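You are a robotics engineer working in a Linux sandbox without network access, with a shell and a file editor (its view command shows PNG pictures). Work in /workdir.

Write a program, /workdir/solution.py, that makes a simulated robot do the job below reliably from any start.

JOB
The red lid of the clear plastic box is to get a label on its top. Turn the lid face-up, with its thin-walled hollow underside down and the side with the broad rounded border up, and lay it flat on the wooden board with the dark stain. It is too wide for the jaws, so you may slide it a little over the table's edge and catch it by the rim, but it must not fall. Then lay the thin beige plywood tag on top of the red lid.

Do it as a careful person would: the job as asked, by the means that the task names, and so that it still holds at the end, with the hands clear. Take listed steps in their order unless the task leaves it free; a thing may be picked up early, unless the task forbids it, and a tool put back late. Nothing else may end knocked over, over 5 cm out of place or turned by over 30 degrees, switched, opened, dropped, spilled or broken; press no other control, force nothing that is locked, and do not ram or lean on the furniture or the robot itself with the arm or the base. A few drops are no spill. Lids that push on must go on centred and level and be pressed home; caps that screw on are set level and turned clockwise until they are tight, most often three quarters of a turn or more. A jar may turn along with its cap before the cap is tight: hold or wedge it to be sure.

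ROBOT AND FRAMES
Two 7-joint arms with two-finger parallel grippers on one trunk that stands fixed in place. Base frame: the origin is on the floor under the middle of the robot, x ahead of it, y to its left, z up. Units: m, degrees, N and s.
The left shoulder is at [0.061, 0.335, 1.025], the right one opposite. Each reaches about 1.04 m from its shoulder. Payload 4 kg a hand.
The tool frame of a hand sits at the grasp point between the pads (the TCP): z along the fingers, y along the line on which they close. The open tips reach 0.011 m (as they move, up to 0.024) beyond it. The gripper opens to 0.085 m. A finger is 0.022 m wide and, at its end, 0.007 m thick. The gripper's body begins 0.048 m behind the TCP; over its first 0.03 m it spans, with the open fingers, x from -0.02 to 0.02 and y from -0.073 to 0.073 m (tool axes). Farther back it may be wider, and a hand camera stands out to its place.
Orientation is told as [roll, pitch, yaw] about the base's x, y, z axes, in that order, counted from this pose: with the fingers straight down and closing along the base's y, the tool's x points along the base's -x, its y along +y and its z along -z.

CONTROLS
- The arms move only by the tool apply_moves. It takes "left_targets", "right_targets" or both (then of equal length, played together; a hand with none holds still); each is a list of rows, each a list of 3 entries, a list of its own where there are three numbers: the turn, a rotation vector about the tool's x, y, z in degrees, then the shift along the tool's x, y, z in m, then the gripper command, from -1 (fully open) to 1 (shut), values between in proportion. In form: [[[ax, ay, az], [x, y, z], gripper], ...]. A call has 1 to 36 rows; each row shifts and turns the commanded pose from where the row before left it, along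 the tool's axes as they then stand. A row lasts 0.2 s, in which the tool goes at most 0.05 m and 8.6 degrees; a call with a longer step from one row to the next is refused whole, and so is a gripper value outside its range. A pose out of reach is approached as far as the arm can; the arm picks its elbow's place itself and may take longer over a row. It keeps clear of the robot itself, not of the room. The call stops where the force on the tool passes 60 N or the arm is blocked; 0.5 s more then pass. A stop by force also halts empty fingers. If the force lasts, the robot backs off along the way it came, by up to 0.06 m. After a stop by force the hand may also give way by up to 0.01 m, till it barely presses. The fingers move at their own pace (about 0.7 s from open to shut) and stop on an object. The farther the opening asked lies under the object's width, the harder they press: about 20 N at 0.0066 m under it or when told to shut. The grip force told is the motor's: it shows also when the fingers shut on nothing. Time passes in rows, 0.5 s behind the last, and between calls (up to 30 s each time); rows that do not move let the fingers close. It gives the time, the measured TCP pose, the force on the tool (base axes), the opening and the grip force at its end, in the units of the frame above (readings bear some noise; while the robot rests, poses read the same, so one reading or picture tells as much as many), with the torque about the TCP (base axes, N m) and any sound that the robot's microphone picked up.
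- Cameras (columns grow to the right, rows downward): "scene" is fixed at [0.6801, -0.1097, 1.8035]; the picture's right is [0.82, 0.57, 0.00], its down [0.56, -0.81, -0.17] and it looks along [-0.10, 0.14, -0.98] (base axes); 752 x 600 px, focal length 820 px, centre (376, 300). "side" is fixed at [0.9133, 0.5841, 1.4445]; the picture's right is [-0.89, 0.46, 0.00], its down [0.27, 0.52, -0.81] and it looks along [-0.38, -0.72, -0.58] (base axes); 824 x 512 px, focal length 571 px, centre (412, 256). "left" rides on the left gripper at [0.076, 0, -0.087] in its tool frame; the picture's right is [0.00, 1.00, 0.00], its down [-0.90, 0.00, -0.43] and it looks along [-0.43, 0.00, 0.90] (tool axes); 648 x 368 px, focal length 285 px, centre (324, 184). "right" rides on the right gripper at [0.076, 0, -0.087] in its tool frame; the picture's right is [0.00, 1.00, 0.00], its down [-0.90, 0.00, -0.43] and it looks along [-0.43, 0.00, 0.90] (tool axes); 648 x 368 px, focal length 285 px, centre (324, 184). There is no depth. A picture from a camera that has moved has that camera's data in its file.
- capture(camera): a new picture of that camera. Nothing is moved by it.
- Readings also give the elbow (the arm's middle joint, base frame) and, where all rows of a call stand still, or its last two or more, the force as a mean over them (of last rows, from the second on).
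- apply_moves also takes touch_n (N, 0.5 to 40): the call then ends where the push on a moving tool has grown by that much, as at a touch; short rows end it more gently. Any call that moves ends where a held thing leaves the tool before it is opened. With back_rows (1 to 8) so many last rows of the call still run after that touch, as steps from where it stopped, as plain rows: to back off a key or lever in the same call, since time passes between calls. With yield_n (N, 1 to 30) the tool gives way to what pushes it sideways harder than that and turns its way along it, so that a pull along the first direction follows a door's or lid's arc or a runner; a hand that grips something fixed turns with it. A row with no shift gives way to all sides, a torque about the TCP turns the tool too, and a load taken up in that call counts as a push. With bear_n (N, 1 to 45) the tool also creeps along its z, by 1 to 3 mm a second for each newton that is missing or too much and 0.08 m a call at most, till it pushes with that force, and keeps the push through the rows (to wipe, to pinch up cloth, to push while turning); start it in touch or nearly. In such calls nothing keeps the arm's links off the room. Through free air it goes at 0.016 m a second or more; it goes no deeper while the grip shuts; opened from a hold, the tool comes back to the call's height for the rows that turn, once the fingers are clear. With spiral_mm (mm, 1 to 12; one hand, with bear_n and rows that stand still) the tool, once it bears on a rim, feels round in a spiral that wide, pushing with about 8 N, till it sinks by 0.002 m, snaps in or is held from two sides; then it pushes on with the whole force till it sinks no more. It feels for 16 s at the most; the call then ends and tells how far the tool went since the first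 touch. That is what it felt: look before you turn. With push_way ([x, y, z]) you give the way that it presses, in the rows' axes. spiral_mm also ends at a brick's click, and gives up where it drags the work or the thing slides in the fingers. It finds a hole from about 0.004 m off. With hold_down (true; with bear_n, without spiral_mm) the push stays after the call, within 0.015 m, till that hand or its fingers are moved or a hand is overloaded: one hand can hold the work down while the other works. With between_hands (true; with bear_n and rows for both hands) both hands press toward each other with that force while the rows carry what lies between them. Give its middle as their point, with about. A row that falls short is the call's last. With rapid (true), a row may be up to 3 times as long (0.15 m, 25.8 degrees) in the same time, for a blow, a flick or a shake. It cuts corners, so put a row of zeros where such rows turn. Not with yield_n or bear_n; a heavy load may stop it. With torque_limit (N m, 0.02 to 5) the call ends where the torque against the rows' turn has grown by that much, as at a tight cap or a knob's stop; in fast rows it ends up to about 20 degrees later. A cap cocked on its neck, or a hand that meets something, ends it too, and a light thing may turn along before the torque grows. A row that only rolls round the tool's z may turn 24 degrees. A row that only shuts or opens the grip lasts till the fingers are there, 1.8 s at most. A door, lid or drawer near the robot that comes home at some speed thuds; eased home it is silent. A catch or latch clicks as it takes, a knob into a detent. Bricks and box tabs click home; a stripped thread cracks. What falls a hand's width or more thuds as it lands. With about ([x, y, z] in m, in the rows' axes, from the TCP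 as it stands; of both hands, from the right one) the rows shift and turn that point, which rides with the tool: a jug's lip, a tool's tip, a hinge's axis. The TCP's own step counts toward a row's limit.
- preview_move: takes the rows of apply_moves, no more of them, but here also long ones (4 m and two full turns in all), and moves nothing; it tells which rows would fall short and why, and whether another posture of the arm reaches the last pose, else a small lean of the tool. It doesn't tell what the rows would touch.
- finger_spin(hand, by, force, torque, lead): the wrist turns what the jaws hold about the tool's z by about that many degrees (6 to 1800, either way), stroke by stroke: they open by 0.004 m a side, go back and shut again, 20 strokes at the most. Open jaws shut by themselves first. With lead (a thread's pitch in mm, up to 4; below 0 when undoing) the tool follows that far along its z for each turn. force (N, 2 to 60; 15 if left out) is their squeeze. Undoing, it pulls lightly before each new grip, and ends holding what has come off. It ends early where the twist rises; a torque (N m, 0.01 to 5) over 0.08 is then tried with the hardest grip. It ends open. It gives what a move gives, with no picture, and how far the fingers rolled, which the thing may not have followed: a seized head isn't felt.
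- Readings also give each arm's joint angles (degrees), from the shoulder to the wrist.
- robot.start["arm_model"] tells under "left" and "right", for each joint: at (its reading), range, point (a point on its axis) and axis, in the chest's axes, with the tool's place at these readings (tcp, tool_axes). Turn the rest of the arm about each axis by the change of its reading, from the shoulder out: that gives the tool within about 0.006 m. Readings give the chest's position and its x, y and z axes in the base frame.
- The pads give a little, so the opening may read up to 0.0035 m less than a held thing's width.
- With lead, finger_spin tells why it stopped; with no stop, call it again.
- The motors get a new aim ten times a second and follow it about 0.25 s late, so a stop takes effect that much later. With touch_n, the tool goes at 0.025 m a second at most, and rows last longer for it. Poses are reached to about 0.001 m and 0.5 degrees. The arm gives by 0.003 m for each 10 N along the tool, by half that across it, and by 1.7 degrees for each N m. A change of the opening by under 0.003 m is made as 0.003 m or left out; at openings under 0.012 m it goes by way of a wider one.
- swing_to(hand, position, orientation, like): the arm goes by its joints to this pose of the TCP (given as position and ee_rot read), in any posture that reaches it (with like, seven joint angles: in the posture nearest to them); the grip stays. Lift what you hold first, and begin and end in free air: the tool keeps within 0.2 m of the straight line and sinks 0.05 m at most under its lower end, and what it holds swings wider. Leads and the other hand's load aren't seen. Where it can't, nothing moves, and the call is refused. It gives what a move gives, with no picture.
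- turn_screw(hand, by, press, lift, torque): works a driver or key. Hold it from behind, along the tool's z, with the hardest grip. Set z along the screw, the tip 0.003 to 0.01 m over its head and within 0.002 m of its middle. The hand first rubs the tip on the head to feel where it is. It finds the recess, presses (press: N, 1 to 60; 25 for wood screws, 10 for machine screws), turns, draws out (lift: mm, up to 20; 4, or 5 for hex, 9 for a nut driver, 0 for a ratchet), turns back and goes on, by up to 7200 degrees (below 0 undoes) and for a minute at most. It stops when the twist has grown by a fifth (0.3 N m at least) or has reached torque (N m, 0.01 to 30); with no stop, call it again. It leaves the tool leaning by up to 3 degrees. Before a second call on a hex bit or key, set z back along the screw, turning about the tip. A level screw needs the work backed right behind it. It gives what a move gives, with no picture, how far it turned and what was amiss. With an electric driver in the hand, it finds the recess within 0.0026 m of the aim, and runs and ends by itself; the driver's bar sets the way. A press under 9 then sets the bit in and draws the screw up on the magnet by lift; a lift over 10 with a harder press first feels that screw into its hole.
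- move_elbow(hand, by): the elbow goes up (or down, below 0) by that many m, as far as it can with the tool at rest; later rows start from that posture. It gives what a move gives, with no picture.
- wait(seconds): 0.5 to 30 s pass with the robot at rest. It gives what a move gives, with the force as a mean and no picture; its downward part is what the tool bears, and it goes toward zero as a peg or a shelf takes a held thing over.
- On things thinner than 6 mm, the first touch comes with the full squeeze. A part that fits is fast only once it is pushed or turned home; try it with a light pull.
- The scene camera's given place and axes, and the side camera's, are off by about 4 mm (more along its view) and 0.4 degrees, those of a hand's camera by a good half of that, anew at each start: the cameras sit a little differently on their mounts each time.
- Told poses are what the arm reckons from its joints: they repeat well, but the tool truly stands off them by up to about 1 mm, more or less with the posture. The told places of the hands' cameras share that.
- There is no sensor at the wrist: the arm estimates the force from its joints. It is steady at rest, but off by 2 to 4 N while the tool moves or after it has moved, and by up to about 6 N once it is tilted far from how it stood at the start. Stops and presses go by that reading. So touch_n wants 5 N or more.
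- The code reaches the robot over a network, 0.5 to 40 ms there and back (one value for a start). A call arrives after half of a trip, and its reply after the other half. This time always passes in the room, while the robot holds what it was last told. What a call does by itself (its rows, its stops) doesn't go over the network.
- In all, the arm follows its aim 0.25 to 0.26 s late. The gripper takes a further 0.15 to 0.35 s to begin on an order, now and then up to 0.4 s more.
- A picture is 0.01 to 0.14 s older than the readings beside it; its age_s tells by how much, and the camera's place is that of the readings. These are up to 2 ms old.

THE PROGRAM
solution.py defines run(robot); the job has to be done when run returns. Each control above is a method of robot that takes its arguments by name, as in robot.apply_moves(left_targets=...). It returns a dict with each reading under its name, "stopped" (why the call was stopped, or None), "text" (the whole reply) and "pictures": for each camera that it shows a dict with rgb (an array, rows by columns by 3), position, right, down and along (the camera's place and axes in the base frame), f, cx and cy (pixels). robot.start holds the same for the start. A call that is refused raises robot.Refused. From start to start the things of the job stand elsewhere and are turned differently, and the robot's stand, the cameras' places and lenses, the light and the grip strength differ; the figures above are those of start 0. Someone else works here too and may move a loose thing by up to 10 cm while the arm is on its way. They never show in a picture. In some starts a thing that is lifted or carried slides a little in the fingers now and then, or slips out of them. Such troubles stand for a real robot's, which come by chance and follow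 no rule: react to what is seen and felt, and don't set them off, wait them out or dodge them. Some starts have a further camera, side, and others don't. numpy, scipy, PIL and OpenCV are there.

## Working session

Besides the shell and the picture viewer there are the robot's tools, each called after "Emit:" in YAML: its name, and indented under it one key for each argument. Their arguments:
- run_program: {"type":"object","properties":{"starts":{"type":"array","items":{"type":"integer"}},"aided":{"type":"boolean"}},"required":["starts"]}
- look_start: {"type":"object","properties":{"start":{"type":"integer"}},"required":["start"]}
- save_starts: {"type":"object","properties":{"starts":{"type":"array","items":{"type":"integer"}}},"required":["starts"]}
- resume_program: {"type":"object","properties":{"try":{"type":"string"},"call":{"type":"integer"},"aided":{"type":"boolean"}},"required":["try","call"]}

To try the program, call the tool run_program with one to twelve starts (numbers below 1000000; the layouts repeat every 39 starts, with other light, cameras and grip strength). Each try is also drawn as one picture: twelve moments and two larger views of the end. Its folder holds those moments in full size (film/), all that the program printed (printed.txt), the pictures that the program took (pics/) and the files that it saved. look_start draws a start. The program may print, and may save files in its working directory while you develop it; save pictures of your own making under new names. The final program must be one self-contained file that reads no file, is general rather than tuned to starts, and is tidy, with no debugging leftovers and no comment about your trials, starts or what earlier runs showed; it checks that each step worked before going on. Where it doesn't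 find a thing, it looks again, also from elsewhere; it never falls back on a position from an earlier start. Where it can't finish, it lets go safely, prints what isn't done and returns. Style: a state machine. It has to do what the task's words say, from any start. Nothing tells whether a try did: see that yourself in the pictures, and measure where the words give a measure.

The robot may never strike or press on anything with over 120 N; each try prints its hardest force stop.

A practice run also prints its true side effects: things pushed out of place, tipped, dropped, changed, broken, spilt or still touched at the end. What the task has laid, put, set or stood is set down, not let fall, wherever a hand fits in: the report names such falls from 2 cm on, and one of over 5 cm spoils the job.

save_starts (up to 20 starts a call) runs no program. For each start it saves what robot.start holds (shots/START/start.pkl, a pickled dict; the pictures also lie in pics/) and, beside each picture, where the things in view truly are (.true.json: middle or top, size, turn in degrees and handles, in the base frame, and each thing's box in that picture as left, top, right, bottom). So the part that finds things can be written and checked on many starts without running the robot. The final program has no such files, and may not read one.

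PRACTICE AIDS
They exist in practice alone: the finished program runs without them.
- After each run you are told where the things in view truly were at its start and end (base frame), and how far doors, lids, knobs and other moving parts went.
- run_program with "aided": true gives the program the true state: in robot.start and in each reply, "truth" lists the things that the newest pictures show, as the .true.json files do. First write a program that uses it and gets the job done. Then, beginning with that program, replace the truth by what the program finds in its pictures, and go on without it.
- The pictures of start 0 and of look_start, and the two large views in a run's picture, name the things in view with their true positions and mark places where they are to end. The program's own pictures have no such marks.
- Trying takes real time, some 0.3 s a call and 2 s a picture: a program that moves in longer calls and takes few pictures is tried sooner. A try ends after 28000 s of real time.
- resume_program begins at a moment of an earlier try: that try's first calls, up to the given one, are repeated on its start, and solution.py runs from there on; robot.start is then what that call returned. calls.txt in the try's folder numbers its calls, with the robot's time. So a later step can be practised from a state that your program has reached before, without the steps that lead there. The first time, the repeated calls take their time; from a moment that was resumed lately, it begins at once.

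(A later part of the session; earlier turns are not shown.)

Emit:
run_program:
  starts: [212,213,214,215,216,217,218,219,220,221,222,223]

```text
start 212: the program ran to its end; ended at 115 s after 65 calls; force stops 0; side effects: none; picture: runs/031_start212/film.png
truly, at the start (base frame, m): lid middle [0.803, -0.05, 0.768], turned -92.0 degrees; brown wooden board middle [0.58, 0.099, 0.767], turned 43.0 degrees; plywood tag middle [0.758, 0.08, 0.761], turned 168.0 degrees
truly, at the end (base frame, m): lid middle [0.578, 0.095, 0.782], turned -105.0 degrees; brown wooden board middle [0.58, 0.099, 0.767], turned 43.0 degrees; plywood tag middle [0.578, 0.092, 0.788], turned 76.0 degrees; lidded box middle [0.551, -0.473, 0.79], turned -100.0 degrees
truly, parts that move: block pair turns from 0 (shut) to 16 (open) degrees: 0 at the start, 0 to 0 on the way, 0 at the end; block pair turns from 0 (shut) to 16 (open) degrees: 0 at the start, 0 to 0 on the way, 0 at the end; block pair turns from 0 (shut) to 16 (open) degrees: 0 at the start, 0 to 0 on the way, 0 at the end; left table drawer slides from 0 (shut) to 300 (open) mm: 0 at the start, 0 to 0 on the way, 0 at the end; block pair turns from 0 (shut) to 16 (open) degrees: -0 at the start, -0 to -0 on the way, -0 at the end; block pair turns from 0 (shut) to 16 (open) degrees: 0 at the start, 0 to 0 on the way, 0 at the end; block pair turns from 0 (shut) to 16 (open) degrees: -0 at the start, -0 to -0 on the way, -0 at the end; block pair turns from 0 (shut) to 16 (open) degrees: -0 at the start, -0 to -0 on the way, -0 at the end
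Done: the lid lies face-up on the board and the tag lies on the lid.

start 213: the program ran to its end; ended at 115 s after 67 calls; force stops 0; side effects: none; picture: runs/031_start213/film.png
truly, at the start (base frame, m): lid middle [0.703, -0.1, 0.768], turned -92.0 degrees; brown wooden board middle [0.534, -0.005, 0.767], turned 88.0 degrees; plywood tag middle [0.643, 0.034, 0.761], turned -96.0 degrees
truly, at the end (base frame, m): lid middle [0.532, -0.002, 0.782], turned -68.0 degrees; brown wooden board middle [0.534, -0.005, 0.767], turned 88.0 degrees; plywood tag middle [0.533, -0.001, 0.788], turned -67.0 degrees; lidded box middle [0.555, -0.528, 0.79], turned -42.0 degrees; lid middle [0.81, -0.1, 0.927], turned -90.0 degrees
truly, parts that move: block pair turns from 0 (shut) to 16 (open) degrees: 0.1 at the start, 0.1 to 0.1 on the way, 0.1 at the end; block pair turns from 0 (shut) to 16 (open) degrees: 0.1 at the start, 0.1 to 0.1 on the way, 0.1 at the end; right table drawer slides from 0 (shut) to 300 (open) mm: 0 at the start, 0 to 0 on the way, 0 at the end; block pair turns from 0 (shut) to 16 (open) degrees: 0.1 at the start, 0.1 to 0.1 on the way, 0.1 at the end; block pair turns from 0 (shut) to 16 (open) degrees: 0 at the start, 0 to 0 on the way, 0 at the end; block pair turns from 0 (shut) to 16 (open) degrees: 0.1 at the start, 0.1 to 0.1 on the way, 0.1 at the end; block pair turns from 0 (shut) to 16 (open) degrees: 0 at the start, 0 to 0 on the way, 0 at the end; block pair turns from 0 (shut) to 16 (open) degrees: 0 at the start, 0 to 0 on the way, 0 at the end
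Done: the lid lies face-up on the board and the tag lies on the lid.

start 214: the program ran to its end; ended at 142 s after 81 calls; force stops 0; side effects: none; picture: runs/031_start214/film.png
truly, at the start (base frame, m): lid middle [0.753, -0.1, 0.768], turned -92.0 degrees; brown wooden board middle [0.589, 0.33, 0.767], turned 60.0 degrees; plywood tag middle [0.781, 0.066, 0.761], turned 88.0 degrees
truly, at the end (base frame, m): lid middle [0.589, 0.326, 0.782], turned -84.0 degrees; brown wooden board middle [0.589, 0.33, 0.767], turned 60.0 degrees; plywood tag middle [0.59, 0.324, 0.788], turned 96.0 degrees; lidded box middle [0.633, -0.299, 0.79], turned -96.0 degrees
truly, parts that move: block pair turns from 0 (shut) to 16 (open) degrees: 0 at the start, 0 to 0 on the way, 0 at the end; block pair turns from 0 (shut) to 16 (open) degrees: 0 at the start, 0 to 0 on the way, 0 at the end; block pair turns from 0 (shut) to 16 (open) degrees: 0 at the start, 0 to 0 on the way, 0 at the end; block pair turns from 0 (shut) to 16 (open) degrees: -0 at the start, -0 to -0 on the way, -0 at the end; block pair turns from 0 (shut) to 16 (open) degrees: 0 at the start, 0 to 0 on the way, 0 at the end; block pair turns from 0 (shut) to 16 (open) degrees: -0 at the start, -0 to -0 on the way, -0 at the end; block pair turns from 0 (shut) to 16 (open) degrees: -0 at the start, -0 to -0 on the way, -0 at the end; left table drawer slides from 0 (shut) to 300 (open) mm: 0 at the start, 0 to 0 on the way, 0 at the end
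Done: the lid lies face-up on the board and the tag lies on the lid.

start 215: the program ran to its end; ended at 106 s after 65 calls; force stops 0; side effects: none; picture: runs/031_start215/film.png
truly, at the start (base frame, m): lid middle [0.703, -0.1, 0.768], turned -92.0 degrees; brown wooden board middle [0.492, -0.07, 0.767], turned 109.0 degrees; plywood tag middle [0.689, 0.068, 0.761], turned 44.0 degrees
truly, at the end (base frame, m): lid middle [0.491, -0.067, 0.782], turned -96.0 degrees; brown wooden board middle [0.492, -0.07, 0.767], turned 109.0 degrees; plywood tag middle [0.491, -0.066, 0.788], turned 84.0 degrees; lidded box middle [0.583, -0.328, 0.79], turned -14.0 degrees; lid middle [0.81, -0.1, 0.927], turned -90.0 degrees
truly, parts that move: block pair turns from 0 (shut) to 16 (open) degrees: 0.1 at the start, 0.1 to 0.1 on the way, 0.1 at the end; block pair turns from 0 (shut) to 16 (open) degrees: 0.1 at the start, 0.1 to 0.1 on the way, 0.1 at the end; right table drawer slides from 0 (shut) to 300 (open) mm: 0 at the start, 0 to 0 on the way, 0 at the end; block pair turns from 0 (shut) to 16 (open) degrees: 0.1 at the start, 0.1 to 0.1 on the way, 0.1 at the end; block pair turns from 0 (shut) to 16 (open) degrees: 0 at the start, 0 to 0 on the way, 0 at the end; block pair turns from 0 (shut) to 16 (open) degrees: 0.1 at the start, 0.1 to 0.1 on the way, 0.1 at the end; block pair turns from 0 (shut) to 16 (open) degrees: 0 at the start, 0 to 0 on the way, 0 at the end; block pair turns from 0 (shut) to 16 (open) degrees: 0 at the start, 0 to 0 on the way, 0 at the end
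Done: the lid lies face-up on the board and the tag lies on the lid.

start 216: the program ran to its end; ended at 139 s after 79 calls; force stops 0; side effects: none; picture: runs/031_start216/film.png
truly, at the start (base frame, m): lid middle [0.803, -0.1, 0.768], turned -92.0 degrees; brown wooden board middle [0.615, 0.195, 0.767], turned -60.0 degrees; plywood tag middle [0.771, 0.096, 0.761], turned -92.0 degrees
truly, at the end (base frame, m): lid middle [0.616, 0.191, 0.782], turned -84.0 degrees; brown wooden board middle [0.615, 0.195, 0.767], turned -60.0 degrees; plywood tag middle [0.618, 0.19, 0.788], turned -84.0 degrees
truly, parts that move: block pair turns from 0 (shut) to 16 (open) degrees: 0 at the start, 0 to 0 on the way, 0 at the end; block pair turns from 0 (shut) to 16 (open) degrees: 0 at the start, 0 to 0 on the way, 0 at the end; left table drawer slides from 0 (shut) to 300 (open) mm: 0 at the start, 0 to 0 on the way, 0 at the end; block pair turns from 0 (shut) to 16 (open) degrees: 0 at the start, 0 to 0 on the way, 0 at the end; block pair turns from 0 (shut) to 16 (open) degrees: -0 at the start, -0 to -0 on the way, -0 at the end; block pair turns from 0 (shut) to 16 (open) degrees: -0 at the start, -0 to -0 on the way, -0 at the end; block pair turns from 0 (shut) to 16 (open) degrees: 0 at the start, 0 to 0 on the way, 0 at the end; block pair turns from 0 (shut) to 16 (open) degrees: -0 at the start, -0 to -0 on the way, -0 at the end
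Done: the lid lies face-up on the board and the tag lies on the lid.

start 217: the program ran to its end; ended at 133 s after 69 calls; force stops 0; side effects: none; picture: runs/031_start217/film.png
truly, at the start (base frame, m): lid middle [0.752, -0.103, 0.77], turned -80.0 degrees; brown wooden board middle [0.589, 0.281, 0.767], turned 136.0 degrees; plywood tag middle [0.687, -0.073, 0.761], turned -4.0 degrees
truly, at the end (base frame, m): lid middle [0.591, 0.278, 0.782], turned -70.0 degrees; brown wooden board middle [0.589, 0.281, 0.767], turned 136.0 degrees; plywood tag middle [0.591, 0.276, 0.788], turned -70.0 degrees; lid middle [0.86, -0.1, 0.927], turned -90.0 degrees
truly, parts that move: block pair turns from 0 (shut) to 16 (open) degrees: -1.1 at the start, -1.1 to -1.1 on the way, -1.1 at the end; block pair turns from 0 (shut) to 16 (open) degrees: -1.1 at the start, -1.1 to -1.1 on the way, -1.1 at the end; block pair turns from 0 (shut) to 16 (open) degrees: -1.1 at the start, -1.1 to -1.1 on the way, -1.1 at the end; block pair turns from 0 (shut) to 16 (open) degrees: -0 at the start, -0 to -0 on the way, -0 at the end; block pair turns from 0 (shut) to 16 (open) degrees: -1.1 at the start, -1.1 to -1.1 on the way, -1.1 at the end; block pair turns from 0 (shut) to 16 (open) degrees: -0 at the start, -0 to -0 on the way, -0 at the end; block pair turns from 0 (shut) to 16 (open) degrees: 0 at the start, 0 to 0 on the way, 0 at the end; block pair turns from 0 (shut) to 16 (open) degrees: 0 at the start, 0 to 0 on the way, 0 at the end
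Done: the lid lies face-up on the board and the tag lies on the lid.

start 218: the program ran to its end; ended at 112 s after 67 calls; force stops 0; side effects: none; picture: runs/031_start218/film.png
truly, at the start (base frame, m): lid middle [0.753, -0.099, 0.768], turned -92.0 degrees; brown wooden board middle [0.482, 0.045, 0.767], turned -177.0 degrees; plywood tag middle [0.733, 0.063, 0.761], turned 178.0 degrees; lidded box middle [0.54, -0.28, 0.79], turned 155.0 degrees
truly, at the end (base frame, m): lid middle [0.484, 0.04, 0.782], turned -124.0 degrees; brown wooden board middle [0.482, 0.045, 0.767], turned -177.0 degrees; plywood tag middle [0.486, 0.041, 0.788], turned -123.0 degrees; lidded box middle [0.54, -0.28, 0.79], turned 155.0 degrees
truly, parts that move: block pair turns from 0 (shut) to 16 (open) degrees: 0 at the start, 0 to 0 on the way, 0 at the end; block pair turns from 0 (shut) to 16 (open) degrees: 0 at the start, 0 to 0 on the way, 0 at the end; block pair turns from 0 (shut) to 16 (open) degrees: -0 at the start, -0 to -0 on the way, -0 at the end; block pair turns from 0 (shut) to 16 (open) degrees: 0 at the start, 0 to 0 on the way, 0 at the end; left table drawer slides from 0 (shut) to 300 (open) mm: 0 at the start, 0 to 0 on the way, 0 at the end; block pair turns from 0 (shut) to 16 (open) degrees: -0 at the start, -0 to -0 on the way, -0 at the end; block pair turns from 0 (shut) to 16 (open) degrees: 0 at the start, 0 to 0 on the way, 0 at the end; block pair turns from 0 (shut) to 16 (open) degrees: -0 at the start, -0 to -0 on the way, -0 at the end
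Done: the lid lies face-up on the board and the tag lies on the lid.

start 219: the program ran to its end; ended at 134 s after 71 calls; force stops 0; side effects: none; picture: runs/031_start219/film.png
truly, at the start (base frame, m): lid middle [0.803, -0.05, 0.768], turned -92.0 degrees; brown wooden board middle [0.564, 0.269, 0.767], turned -142.0 degrees; plywood tag middle [0.859, 0.092, 0.761], turned -23.0 degrees; lidded box middle [0.625, -0.097, 0.79], turned -22.0 degrees
truly, at the end (base frame, m): lid middle [0.56, 0.262, 0.782], turned -117.0 degrees; brown wooden board middle [0.564, 0.269, 0.767], turned -142.0 degrees; plywood tag middle [0.561, 0.26, 0.788], turned -117.0 degrees; lidded box middle [0.625, -0.097, 0.79], turned -22.0 degrees
truly, parts that move: right table drawer slides from 0 (shut) to 300 (open) mm: 0 at the start, 0 to 0 on the way, 0 at the end; block pair turns from 0 (shut) to 16 (open) degrees: 0.1 at the start, 0.1 to 0.1 on the way, 0.1 at the end; block pair turns from 0 (shut) to 16 (open) degrees: 0.1 at the start, 0.1 to 0.1 on the way, 0.1 at the end; block pair turns from 0 (shut) to 16 (open) degrees: 0.1 at the start, 0.1 to 0.1 on the way, 0.1 at the end; block pair turns from 0 (shut) to 16 (open) degrees: 0 at the start, 0 to 0 on the way, 0 at the end; block pair turns from 0 (shut) to 16 (open) degrees: 0.1 at the start, 0.1 to 0.1 on the way, 0.1 at the end; block pair turns from 0 (shut) to 16 (open) degrees: 0 at the start, 0 to 0 on the way, 0 at the end; block pair turns from 0 (shut) to 16 (open) degrees: -1.5 at the start, -1.5 to -1.5 on the way, -1.5 at the end
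Done: the lid lies face-up on the board and the tag lies on the lid.

start 220: the program ran to its end; ended at 129 s after 80 calls; force stops 0; side effects: none; picture: runs/031_start220/film.png
truly, at the start (base frame, m): lid middle [0.753, -0.05, 0.778], turned -70.0 degrees; brown wooden board middle [0.689, -0.098, 0.767], turned -146.0 degrees; plywood tag middle [0.799, 0.13, 0.761], turned -5.0 degrees; lidded box middle [0.62, -0.298, 0.79], turned -68.0 degrees
truly, at the end (base frame, m): lid middle [0.689, -0.091, 0.782], turned -146.0 degrees; brown wooden board middle [0.689, -0.098, 0.767], turned -146.0 degrees; plywood tag middle [0.691, -0.091, 0.788], turned 34.0 degrees; lidded box middle [0.62, -0.298, 0.79], turned -68.0 degrees
truly, parts that move: right table drawer slides from 0 (shut) to 300 (open) mm: 0 at the start, 0 to 0 on the way, 0 at the end; block pair turns from 0 (shut) to 16 (open) degrees: 0.1 at the start, 0.1 to 0.1 on the way, 0.1 at the end; block pair turns from 0 (shut) to 16 (open) degrees: 0.1 at the start, 0.1 to 0.1 on the way, 0.1 at the end; block pair turns from 0 (shut) to 16 (open) degrees: 0 at the start, 0 to 0 on the way, 0 at the end; block pair turns from 0 (shut) to 16 (open) degrees: 0.1 at the start, 0.1 to 0.1 on the way, 0.1 at the end; block pair turns from 0 (shut) to 16 (open) degrees: 0 at the start, 0 to 0 on the way, 0 at the end; block pair turns from 0 (shut) to 16 (open) degrees: -1.5 at the start, -1.5 to -1.5 on the way, -1.5 at the end; block pair turns from 0 (shut) to 16 (open) degrees: 0.1 at the start, 0.1 to 0.1 on the way, 0.1 at the end
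PICK_TAG: the tag is not in the left hand
Done: the lid lies face-up on the board and the tag lies on the lid.

start 221: the program ran to its end; ended at 184 s after 108 calls; force stops 0; side effects: none; picture: runs/031_start221/film.png
truly, at the start (base frame, m): lid middle [0.753, -0.1, 0.768], turned -92.0 degrees; brown wooden board middle [0.614, 0.094, 0.767], turned 169.0 degrees; plywood tag middle [0.933, 0.011, 0.761], turned -83.0 degrees; lidded box middle [0.507, -0.184, 0.79], turned 49.0 degrees
truly, at the end (base frame, m): lid middle [0.611, 0.086, 0.782], turned -71.0 degrees; brown wooden board middle [0.614, 0.094, 0.767], turned 169.0 degrees; plywood tag middle [0.61, 0.089, 0.788], turned -71.0 degrees; lidded box middle [0.507, -0.184, 0.79], turned 49.0 degrees; lid middle [0.86, -0.1, 0.927], turned -90.0 degrees
truly, parts that move: block pair turns from 0 (shut) to 16 (open) degrees: 0 at the start, 0 to 0 on the way, 0 at the end; block pair turns from 0 (shut) to 16 (open) degrees: 0 at the start, 0 to 0 on the way, 0 at the end; block pair turns from 0 (shut) to 16 (open) degrees: -0 at the start, -0 to -0 on the way, -0 at the end; block pair turns from 0 (shut) to 16 (open) degrees: 0 at the start, 0 to 0 on the way, 0 at the end; left table drawer slides from 0 (shut) to 300 (open) mm: 0 at the start, 0 to 0 on the way, 0 at the end; block pair turns from 0 (shut) to 16 (open) degrees: -0 at the start, -0 to -0 on the way, -0 at the end; block pair turns from 0 (shut) to 16 (open) degrees: 0 at the start, 0 to 0 on the way, 0 at the end; block pair turns from 0 (shut) to 16 (open) degrees: -0 at the start, -0 to -0 on the way, -0 at the end
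Done: the lid lies face-up on the board and the tag lies on the lid.

start 222: the program ran to its end; ended at 131 s after 71 calls; force stops 0; side effects: none; picture: runs/031_start222/film.png
truly, at the start (base frame, m): lid middle [0.802, -0.151, 0.77], turned -83.0 degrees; brown wooden board middle [0.623, 0.162, 0.767], turned -78.0 degrees; plywood tag middle [0.754, -0.057, 0.761], turned -79.0 degrees
truly, at the end (base frame, m): lid middle [0.623, 0.158, 0.782], turned -56.0 degrees; brown wooden board middle [0.623, 0.162, 0.767], turned -78.0 degrees; plywood tag middle [0.625, 0.155, 0.788], turned -55.0 degrees
truly, parts that move: left table drawer slides from 0 (shut) to 300 (open) mm: 0 at the start, 0 to 0 on the way, 0 at the end; block pair turns from 0 (shut) to 16 (open) degrees: 0 at the start, 0 to 0 on the way, 0 at the end; block pair turns from 0 (shut) to 16 (open) degrees: 0 at the start, 0 to 0 on the way, 0 at the end; block pair turns from 0 (shut) to 16 (open) degrees: -0 at the start, -0 to -0 on the way, -0 at the end; block pair turns from 0 (shut) to 16 (open) degrees: 0 at the start, 0 to 0 on the way, 0 at the end; block pair turns from 0 (shut) to 16 (open) degrees: -0 at the start, -0 to -0 on the way, -0 at the end; block pair turns from 0 (shut) to 16 (open) degrees: 0 at the start, 0 to 0 on the way, 0 at the end; block pair turns from 0 (shut) to 16 (open) degrees: -0 at the start, -0 to -0 on the way, -0 at the end
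Done: the lid lies face-up on the board and the tag lies on the lid.

start 223: the program ran to its end; ended at 124 s after 76 calls; force stops 0; side effects: none; picture: runs/031_start223/film.png
truly, at the start (base frame, m): lid middle [0.8, -0.102, 0.777], turned -89.0 degrees; brown wooden board middle [0.701, -0.073, 0.767], turned -169.0 degrees; plywood tag middle [0.851, 0.041, 0.761], turned -155.0 degrees
truly, at the end (base frame, m): lid middle [0.708, -0.071, 0.782], turned -15.0 degrees; brown wooden board middle [0.701, -0.073, 0.767], turned -169.0 degrees; plywood tag middle [0.707, -0.072, 0.788], turned 165.0 degrees; lidded box middle [0.697, -0.237, 0.79], turned 95.0 degrees
truly, parts that move: block pair turns from 0 (shut) to 16 (open) degrees: 0 at the start, 0 to 0 on the way, 0 at the end; block pair turns from 0 (shut) to 16 (open) degrees: 0 at the start, 0 to 0 on the way, 0 at the end; left table drawer slides from 0 (shut) to 300 (open) mm: 0 at the start, 0 to 0 on the way, 0 at the end; block pair turns from 0 (shut) to 16 (open) degrees: 0 at the start, 0 to 0 on the way, 0 at the end; block pair turns from 0 (shut) to 16 (open) degrees: -0 at the start, -0 to -0 on the way, -0 at the end; block pair turns from 0 (shut) to 16 (open) degrees: -0 at the start, -0 to -0 on the way, -0 at the end; block pair turns from 0 (shut) to 16 (open) degrees: 0 at the start, 0 to 0 on the way, 0 at the end; block pair turns from 0 (shut) to 16 (open) degrees: -0 at the start, -0 to -0 on the way, -0 at the end
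PICK_TAG: the touch did not come where it was expected
Done: the lid lies face-up on the board and the tag lies on the lid.
```

Emit:
run_program:
  starts: [224,225,226,227,228,229,230,231,232,233,234,235]

```text
start 224: the program ran to its end; ended at 113 s after 67 calls; force stops 0; side effects: none; picture: runs/032_start224/film.png
truly, at the start (base frame, m): lid middle [0.753, -0.049, 0.768], turned -92.0 degrees; brown wooden board middle [0.567, 0.077, 0.767], turned -145.0 degrees; plywood tag middle [0.76, 0.135, 0.761], turned 117.0 degrees
truly, at the end (base frame, m): lid middle [0.567, 0.074, 0.782], turned -112.0 degrees; brown wooden board middle [0.567, 0.077, 0.767], turned -145.0 degrees; plywood tag middle [0.564, 0.073, 0.788], turned 68.0 degrees
truly, parts that move: block pair turns from 0 (shut) to 16 (open) degrees: 0 at the start, 0 to 0 on the way, 0 at the end; block pair turns from 0 (shut) to 16 (open) degrees: 0 at the start, 0 to 0 on the way, 0 at the end; block pair turns from 0 (shut) to 16 (open) degrees: 0 at the start, 0 to 0 on the way, 0 at the end; block pair turns from 0 (shut) to 16 (open) degrees: -0 at the start, -0 to -0 on the way, -0 at the end; left table drawer slides from 0 (shut) to 300 (open) mm: 0 at the start, 0 to 0 on the way, 0 at the end; block pair turns from 0 (shut) to 16 (open) degrees: 0 at the start, 0 to 0 on the way, 0 at the end; block pair turns from 0 (shut) to 16 (open) degrees: -0 at the start, -0 to -0 on the way, -0 at the end; block pair turns from 0 (shut) to 16 (open) degrees: 0.1 at the start, 0.1 to 0.1 on the way, 0.1 at the end
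Done: the lid lies face-up on the board and the tag lies on the lid.

start 225: the program ran to its end; ended at 106 s after 65 calls; force stops 0; side effects: none; picture: runs/032_start225/film.png
truly, at the start (base frame, m): lid middle [0.703, -0.1, 0.768], turned -92.0 degrees; brown wooden board middle [0.531, 0.2, 0.767], turned 34.0 degrees; plywood tag middle [0.682, 0.092, 0.761], turned 168.0 degrees
truly, at the end (base frame, m): lid middle [0.531, 0.202, 0.782], turned -117.0 degrees; brown wooden board middle [0.531, 0.2, 0.767], turned 34.0 degrees; plywood tag middle [0.529, 0.199, 0.788], turned -117.0 degrees; lidded box middle [0.517, -0.411, 0.79], turned -77.0 degrees; lid middle [0.81, -0.1, 0.927], turned -90.0 degrees
truly, parts that move: block pair turns from 0 (shut) to 16 (open) degrees: 0.1 at the start, 0.1 to 0.1 on the way, 0.1 at the end; block pair turns from 0 (shut) to 16 (open) degrees: 0.1 at the start, 0.1 to 0.1 on the way, 0.1 at the end; right table drawer slides from 0 (shut) to 300 (open) mm: 0 at the start, 0 to 0 on the way, 0 at the end; block pair turns from 0 (shut) to 16 (open) degrees: 0.1 at the start, 0.1 to 0.1 on the way, 0.1 at the end; block pair turns from 0 (shut) to 16 (open) degrees: 0 at the start, 0 to 0 on the way, 0 at the end; block pair turns from 0 (shut) to 16 (open) degrees: 0.1 at the start, 0.1 to 0.1 on the way, 0.1 at the end; block pair turns from 0 (shut) to 16 (open) degrees: 0 at the start, 0 to 0 on the way, 0 at the end; block pair turns from 0 (shut) to 16 (open) degrees: 0 at the start, 0 to 0 on the way, 0 at the end
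Done: the lid lies face-up on the board and the tag lies on the lid.

start 226: the program ran to its end; ended at 166 s after 93 calls; force stops 0; side effects: none; picture: runs/032_start226/film.png
truly, at the start (base frame, m): lid middle [0.753, -0.15, 0.768], turned -92.0 degrees; brown wooden board middle [0.598, 0.168, 0.767], turned -174.0 degrees; plywood tag middle [0.859, 0.128, 0.761], turned -95.0 degrees
truly, at the end (base frame, m): lid middle [0.597, 0.162, 0.782], turned -56.0 degrees; brown wooden board middle [0.598, 0.168, 0.767], turned -174.0 degrees; plywood tag middle [0.599, 0.162, 0.788], turned -68.0 degrees; lidded box middle [0.649, -0.552, 0.79], turned -150.0 degrees
truly, parts that move: block pair turns from 0 (shut) to 16 (open) degrees: 0 at the start, 0 to 0 on the way, 0 at the end; left table drawer slides from 0 (shut) to 300 (open) mm: 0 at the start, 0 to 0 on the way, 0 at the end; block pair turns from 0 (shut) to 16 (open) degrees: 0 at the start, 0 to 0 on the way, 0 at the end; block pair turns from 0 (shut) to 16 (open) degrees: -0 at the start, -0 to -0 on the way, -0 at the end; block pair turns from 0 (shut) to 16 (open) degrees: 0 at the start, 0 to 0 on the way, 0 at the end; block pair turns from 0 (shut) to 16 (open) degrees: -0 at the start, -0 to -0 on the way, -0 at the end; block pair turns from 0 (shut) to 16 (open) degrees: 0 at the start, 0 to 0 on the way, 0 at the end; block pair turns from 0 (shut) to 16 (open) degrees: -0 at the start, -0 to -0 on the way, -0 at the end
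Done: the lid lies face-up on the board and the tag lies on the lid.

start 227: the program ran to its end; ended at 109 s after 64 calls; force stops 0; side effects: none; picture: runs/032_start227/film.png
truly, at the start (base frame, m): lid middle [0.804, -0.15, 0.777], turned -90.0 degrees; brown wooden board middle [0.711, -0.109, 0.767], turned -38.0 degrees; plywood tag middle [0.799, 0.029, 0.761], turned -22.0 degrees
truly, at the end (base frame, m): lid middle [0.715, -0.111, 0.782], turned -63.0 degrees; brown wooden board middle [0.711, -0.109, 0.767], turned -38.0 degrees; plywood tag middle [0.715, -0.112, 0.788], turned -64.0 degrees; lidded box middle [0.699, -0.446, 0.79], turned 18.0 degrees
truly, parts that move: block pair turns from 0 (shut) to 16 (open) degrees: 0 at the start, 0 to 0 on the way, 0 at the end; block pair turns from 0 (shut) to 16 (open) degrees: 0 at the start, 0 to 0 on the way, 0 at the end; block pair turns from 0 (shut) to 16 (open) degrees: -0 at the start, -0 to -0 on the way, -0 at the end; left table drawer slides from 0 (shut) to 300 (open) mm: 0 at the start, 0 to 0 on the way, 0 at the end; block pair turns from 0 (shut) to 16 (open) degrees: 0 at the start, 0 to 0 on the way, 0 at the end; block pair turns from 0 (shut) to 16 (open) degrees: -0 at the start, -0 to -0 on the way, -0 at the end; block pair turns from 0 (shut) to 16 (open) degrees: 0 at the start, 0 to 0 on the way, 0 at the end; block pair turns from 0 (shut) to 16 (open) degrees: -0 at the start, -0 to -0 on the way, -0 at the end
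Done: the lid lies face-up on the board and the tag lies on the lid.

start 228: the program ran to its end; ended at 142 s after 79 calls; force stops 0; side effects: none; picture: runs/032_start228/film.png
truly, at the start (base frame, m): lid middle [0.753, -0.1, 0.768], turned -92.0 degrees; brown wooden board middle [0.568, -0.019, 0.767], turned 46.0 degrees; plywood tag middle [0.863, 0.022, 0.761], turned 57.0 degrees
truly, at the end (base frame, m): lid middle [0.568, -0.015, 0.782], turned -109.0 degrees; brown wooden board middle [0.568, -0.019, 0.767], turned 46.0 degrees; plywood tag middle [0.568, -0.014, 0.788], turned 71.0 degrees; lidded box middle [0.647, -0.555, 0.79], turned -99.0 degrees
truly, parts that move: right table drawer slides from 0 (shut) to 300 (open) mm: 0 at the start, 0 to 0 on the way, 0 at the end; block pair turns from 0 (shut) to 16 (open) degrees: 0.1 at the start, 0.1 to 0.1 on the way, 0.1 at the end; block pair turns from 0 (shut) to 16 (open) degrees: 0.1 at the start, 0.1 to 0.1 on the way, 0.1 at the end; block pair turns from 0 (shut) to 16 (open) degrees: 0 at the start, 0 to 0 on the way, 0 at the end; block pair turns from 0 (shut) to 16 (open) degrees: 0.1 at the start, 0.1 to 0.1 on the way, 0.1 at the end; block pair turns from 0 (shut) to 16 (open) degrees: 0 at the start, 0 to 0 on the way, 0 at the end; block pair turns from 0 (shut) to 16 (open) degrees: 0.1 at the start, 0.1 to 0.1 on the way, 0.1 at the end; block pair turns from 0 (shut) to 16 (open) degrees: 0 at the start, 0 to 0 on the way, 0 at the end
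Done: the lid lies face-up on the board and the tag lies on the lid.

start 229: the program ran to its end; ended at 109 s after 65 calls; force stops 0; side effects: none; picture: runs/032_start229/film.png
truly, at the start (base frame, m): lid middle [0.804, -0.101, 0.77], turned -91.0 degrees; brown wooden board middle [0.587, 0.231, 0.767], turned -115.0 degrees; plywood tag middle [0.835, 0.016, 0.761], turned -146.0 degrees; lidded box middle [0.665, -0.311, 0.79], turned 32.0 degrees
truly, at the end (base frame, m): lid middle [0.587, 0.23, 0.782], turned -91.0 degrees; brown wooden board middle [0.587, 0.231, 0.767], turned -115.0 degrees; plywood tag middle [0.585, 0.23, 0.788], turned -91.0 degrees; lidded box middle [0.665, -0.311, 0.79], turned 32.0 degrees
truly, parts that move: block pair turns from 0 (shut) to 16 (open) degrees: 0 at the start, 0 to 0 on the way, 0 at the end; block pair turns from 0 (shut) to 16 (open) degrees: 0 at the start, 0 to 0 on the way, 0 at the end; left table drawer slides from 0 (shut) to 300 (open) mm: 0 at the start, 0 to 0 on the way, 0 at the end; block pair turns from 0 (shut) to 16 (open) degrees: 0 at the start, 0 to 0 on the way, 0 at the end; block pair turns from 0 (shut) to 16 (open) degrees: -0 at the start, -0 to -0 on the way, -0 at the end; block pair turns from 0 (shut) to 16 (open) degrees: -0 at the start, -0 to -0 on the way, -0 at the end; block pair turns from 0 (shut) to 16 (open) degrees: 0 at the start, 0 to 0 on the way, 0 at the end; block pair turns from 0 (shut) to 16 (open) degrees: -0 at the start, -0 to -0 on the way, -0 at the end
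Done: the lid lies face-up on the board and the tag lies on the lid.

start 230: the program ran to its end; ended at 110 s after 64 calls; force stops 0; side effects: none; picture: runs/032_start230/film.png
truly, at the start (base frame, m): lid middle [0.753, -0.099, 0.768], turned -92.0 degrees; brown wooden board middle [0.493, -0.16, 0.767], turned 15.0 degrees; plywood tag middle [0.791, 0.059, 0.761], turned -34.0 degrees
truly, at the end (base frame, m): lid middle [0.491, -0.161, 0.782], turned -126.0 degrees; brown wooden board middle [0.493, -0.16, 0.767], turned 15.0 degrees; plywood tag middle [0.49, -0.164, 0.788], turned -125.0 degrees; lidded box middle [0.571, -0.492, 0.79], turned -142.0 degrees
truly, parts that move: block pair turns from 0 (shut) to 16 (open) degrees: -0 at the start, -0 to -0 on the way, -0 at the end; block pair turns from 0 (shut) to 16 (open) degrees: -0 at the start, -0 to -0 on the way, -0 at the end; block pair turns from 0 (shut) to 16 (open) degrees: -0 at the start, -0 to -0 on the way, -0 at the end; block pair turns from 0 (shut) to 16 (open) degrees: -0 at the start, -0 to -0 on the way, -0 at the end; left table drawer slides from 0 (shut) to 300 (open) mm: 0 at the start, 0 to 0 on the way, 0 at the end; block pair turns from 0 (shut) to 16 (open) degrees: 0 at the start, 0 to 0 on the way, 0 at the end; block pair turns from 0 (shut) to 16 (open) degrees: -0 at the start, -0 to -0 on the way, -0 at the end; block pair turns from 0 (shut) to 16 (open) degrees: -0 at the start, -0 to -0 on the way, -0 at the end
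Done: the lid lies face-up on the board and the tag lies on the lid.

start 231: the program ran to its end; ended at 131 s after 76 calls; force stops 0; side effects: none; picture: runs/032_start231/film.png
truly, at the start (base frame, m): lid middle [0.703, -0.149, 0.768], turned -92.0 degrees; brown wooden board middle [0.536, 0.116, 0.767], turned 119.0 degrees; plywood tag middle [0.832, -0.03, 0.761], turned -145.0 degrees
truly, at the end (base frame, m): lid middle [0.537, 0.114, 0.782], turned -84.0 degrees; brown wooden board middle [0.536, 0.116, 0.767], turned 119.0 degrees; plywood tag middle [0.537, 0.116, 0.788], turned -84.0 degrees; lidded box middle [0.559, -0.532, 0.79], turned 126.0 degrees; lid middle [0.81, -0.15, 0.927], turned -90.0 degrees
truly, parts that move: block pair turns from 0 (shut) to 16 (open) degrees: 0 at the start, 0 to 0 on the way, 0 at the end; block pair turns from 0 (shut) to 16 (open) degrees: 0 at the start, 0 to 0 on the way, 0 at the end; block pair turns from 0 (shut) to 16 (open) degrees: -0 at the start, -0 to -0 on the way, -0 at the end; block pair turns from 0 (shut) to 16 (open) degrees: 0 at the start, 0 to 0 on the way, 0 at the end; block pair turns from 0 (shut) to 16 (open) degrees: -0 at the start, -0 to -0 on the way, -0 at the end; block pair turns from 0 (shut) to 16 (open) degrees: 0 at the start, 0 to 0 on the way, 0 at the end; block pair turns from 0 (shut) to 16 (open) degrees: -0 at the start, -0 to -0 on the way, -0 at the end; block pair turns from 0 (shut) to 16 (open) degrees: -0 at the start, -0 to -0 on the way, -0 at the end
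Done: the lid lies face-up on the board and the tag lies on the lid.

start 232: the program ran to its end; ended at 109 s after 65 calls; force stops 0; side effects: none; picture: runs/032_start232/film.png
truly, at the start (base frame, m): lid middle [0.709, -0.05, 0.77], turned -90.0 degrees; brown wooden board middle [0.439, 0.172, 0.767], turned -163.0 degrees; plywood tag middle [0.663, -0.041, 0.761], turned -81.0 degrees; lidded box middle [0.636, -0.329, 0.79], turned 40.0 degrees
truly, at the end (base frame, m): lid middle [0.443, 0.164, 0.782], turned -111.0 degrees; brown wooden board middle [0.439, 0.172, 0.767], turned -163.0 degrees; plywood tag middle [0.443, 0.162, 0.788], turned -111.0 degrees; lid middle [0.81, -0.05, 0.927], turned -90.0 degrees; cut length of line middle [0.713, 0.263, 0.76]; lidded box middle [0.636, -0.329, 0.79], turned 40.0 degrees
truly, parts that move: block pair turns from 0 (shut) to 16 (open) degrees: 0 at the start, 0 to 0 on the way, 0 at the end; block pair turns from 0 (shut) to 16 (open) degrees: 0 at the start, 0 to 0 on the way, 0 at the end; block pair turns from 0 (shut) to 16 (open) degrees: 0 at the start, 0 to 0 on the way, 0 at the end; block pair turns from 0 (shut) to 16 (open) degrees: -0 at the start, -0 to -0 on the way, -0 at the end; block pair turns from 0 (shut) to 16 (open) degrees: 0 at the start, 0 to 0 on the way, 0 at the end; block pair turns from 0 (shut) to 16 (open) degrees: -0 at the start, -0 to -0 on the way, -0 at the end; block pair turns from 0 (shut) to 16 (open) degrees: -0 at the start, -0 to -0 on the way, -0 at the end; block pair turns from 0 (shut) to 16 (open) degrees: 0.1 at the start, 0.1 to 0.1 on the way, 0.1 at the end
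Done: the lid lies face-up on the board and the tag lies on the lid.

start 233: the program ran to its end; ended at 192 s after 105 calls; force stops 0; side effects: none; picture: runs/032_start233/film.png
truly, at the start (base frame, m): lid middle [0.753, -0.05, 0.768], turned -92.0 degrees; brown wooden board middle [0.556, 0.275, 0.767], turned -165.0 degrees; plywood tag middle [0.904, 0.067, 0.761], turned 174.0 degrees; lidded box middle [0.616, -0.189, 0.79], turned -42.0 degrees
truly, at the end (base frame, m): lid middle [0.558, 0.275, 0.782], turned -138.0 degrees; brown wooden board middle [0.556, 0.275, 0.767], turned -165.0 degrees; plywood tag middle [0.557, 0.273, 0.788], turned 43.0 degrees; lidded box middle [0.616, -0.189, 0.79], turned -42.0 degrees
truly, parts that move: right table drawer slides from 0 (shut) to 300 (open) mm: 0 at the start, 0 to 0 on the way, 0 at the end; block pair turns from 0 (shut) to 16 (open) degrees: 0.1 at the start, 0.1 to 0.1 on the way, 0.1 at the end; block pair turns from 0 (shut) to 16 (open) degrees: 0.1 at the start, 0.1 to 0.1 on the way, 0.1 at the end; block pair turns from 0 (shut) to 16 (open) degrees: 0 at the start, 0 to 0 on the way, 0 at the end; block pair turns from 0 (shut) to 16 (open) degrees: 0.1 at the start, 0.1 to 0.1 on the way, 0.1 at the end; block pair turns from 0 (shut) to 16 (open) degrees: 0 at the start, 0 to 0 on the way, 0 at the end; block pair turns from 0 (shut) to 16 (open) degrees: -1.5 at the start, -1.5 to -1.5 on the way, -1.5 at the end; block pair turns from 0 (shut) to 16 (open) degrees: 0.1 at the start, 0.1 to 0.1 on the way, 0.1 at the end
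Done: the lid lies face-up on the board and the tag lies on the lid.

start 234: the program ran to its end; ended at 130 s after 79 calls; force stops 0; side effects: none; picture: runs/032_start234/film.png
truly, at the start (base frame, m): lid middle [0.754, -0.069, 0.776], turned -93.0 degrees; brown wooden board middle [0.632, -0.044, 0.767], turned 40.0 degrees; plywood tag middle [0.764, 0.102, 0.761], turned 103.0 degrees; lidded box middle [0.61, -0.334, 0.79], turned 65.0 degrees
truly, at the end (base frame, m): lid middle [0.63, -0.049, 0.782], turned -98.0 degrees; brown wooden board middle [0.632, -0.044, 0.767], turned 40.0 degrees; plywood tag middle [0.628, -0.051, 0.788], turned 81.0 degrees; lidded box middle [0.61, -0.334, 0.79], turned 65.0 degrees
truly, parts that move: block pair turns from 0 (shut) to 16 (open) degrees: -1 at the start, -1 to -1 on the way, -1 at the end; block pair turns from 0 (shut) to 16 (open) degrees: -1 at the start, -1 to -1 on the way, -1 at the end; block pair turns from 0 (shut) to 16 (open) degrees: -1 at the start, -1 to -1 on the way, -1 at the end; block pair turns from 0 (shut) to 16 (open) degrees: 0 at the start, 0 to 0 on the way, 0 at the end; block pair turns from 0 (shut) to 16 (open) degrees: -1 at the start, -1 to -1 on the way, -1 at the end; block pair turns from 0 (shut) to 16 (open) degrees: 0 at the start, 0 to 0 on the way, 0 at the end; block pair turns from 0 (shut) to 16 (open) degrees: 0 at the start, 0 to 0 on the way, 0 at the end; block pair turns from 0 (shut) to 16 (open) degrees: 0.1 at the start, 0.1 to 0.1 on the way, 0.1 at the end
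PICK_TAG: the tag is not in the left hand
Done: the lid lies face-up on the board and the tag lies on the lid.

start 235: the program ran to its end; ended at 109 s after 65 calls; force stops 0; side effects: none; picture: runs/032_start235/film.png
truly, at the start (base frame, m): lid middle [0.703, -0.1, 0.768], turned -92.0 degrees; brown wooden board middle [0.488, 0.265, 0.767], turned 33.0 degrees; plywood tag middle [0.643, 0.009, 0.761], turned -49.0 degrees
truly, at the end (base frame, m): lid middle [0.49, 0.267, 0.782], turned -117.0 degrees; brown wooden board middle [0.488, 0.265, 0.767], turned 33.0 degrees; plywood tag middle [0.489, 0.267, 0.788], turned 63.0 degrees; lidded box middle [0.532, -0.598, 0.79], turned -20.0 degrees; lid middle [0.81, -0.1, 0.927], turned -90.0 degrees
truly, parts that move: block pair turns from 0 (shut) to 16 (open) degrees: 0.1 at the start, 0.1 to 0.1 on the way, 0.1 at the end; block pair turns from 0 (shut) to 16 (open) degrees: 0.1 at the start, 0.1 to 0.1 on the way, 0.1 at the end; right table drawer slides from 0 (shut) to 300 (open) mm: 0 at the start, 0 to 0 on the way, 0 at the end; block pair turns from 0 (shut) to 16 (open) degrees: 0.1 at the start, 0.1 to 0.1 on the way, 0.1 at the end; block pair turns from 0 (shut) to 16 (open) degrees: 0 at the start, 0 to 0 on the way, 0 at the end; block pair turns from 0 (shut) to 16 (open) degrees: 0.1 at the start, 0.1 to 0.1 on the way, 0.1 at the end; block pair turns from 0 (shut) to 16 (open) degrees: 0 at the start, 0 to 0 on the way, 0 at the end; block pair turns from 0 (shut) to 16 (open) degrees: 0 at the start, 0 to 0 on the way, 0 at the end
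Done: the lid lies face-up on the board and the tag lies on the lid.
```

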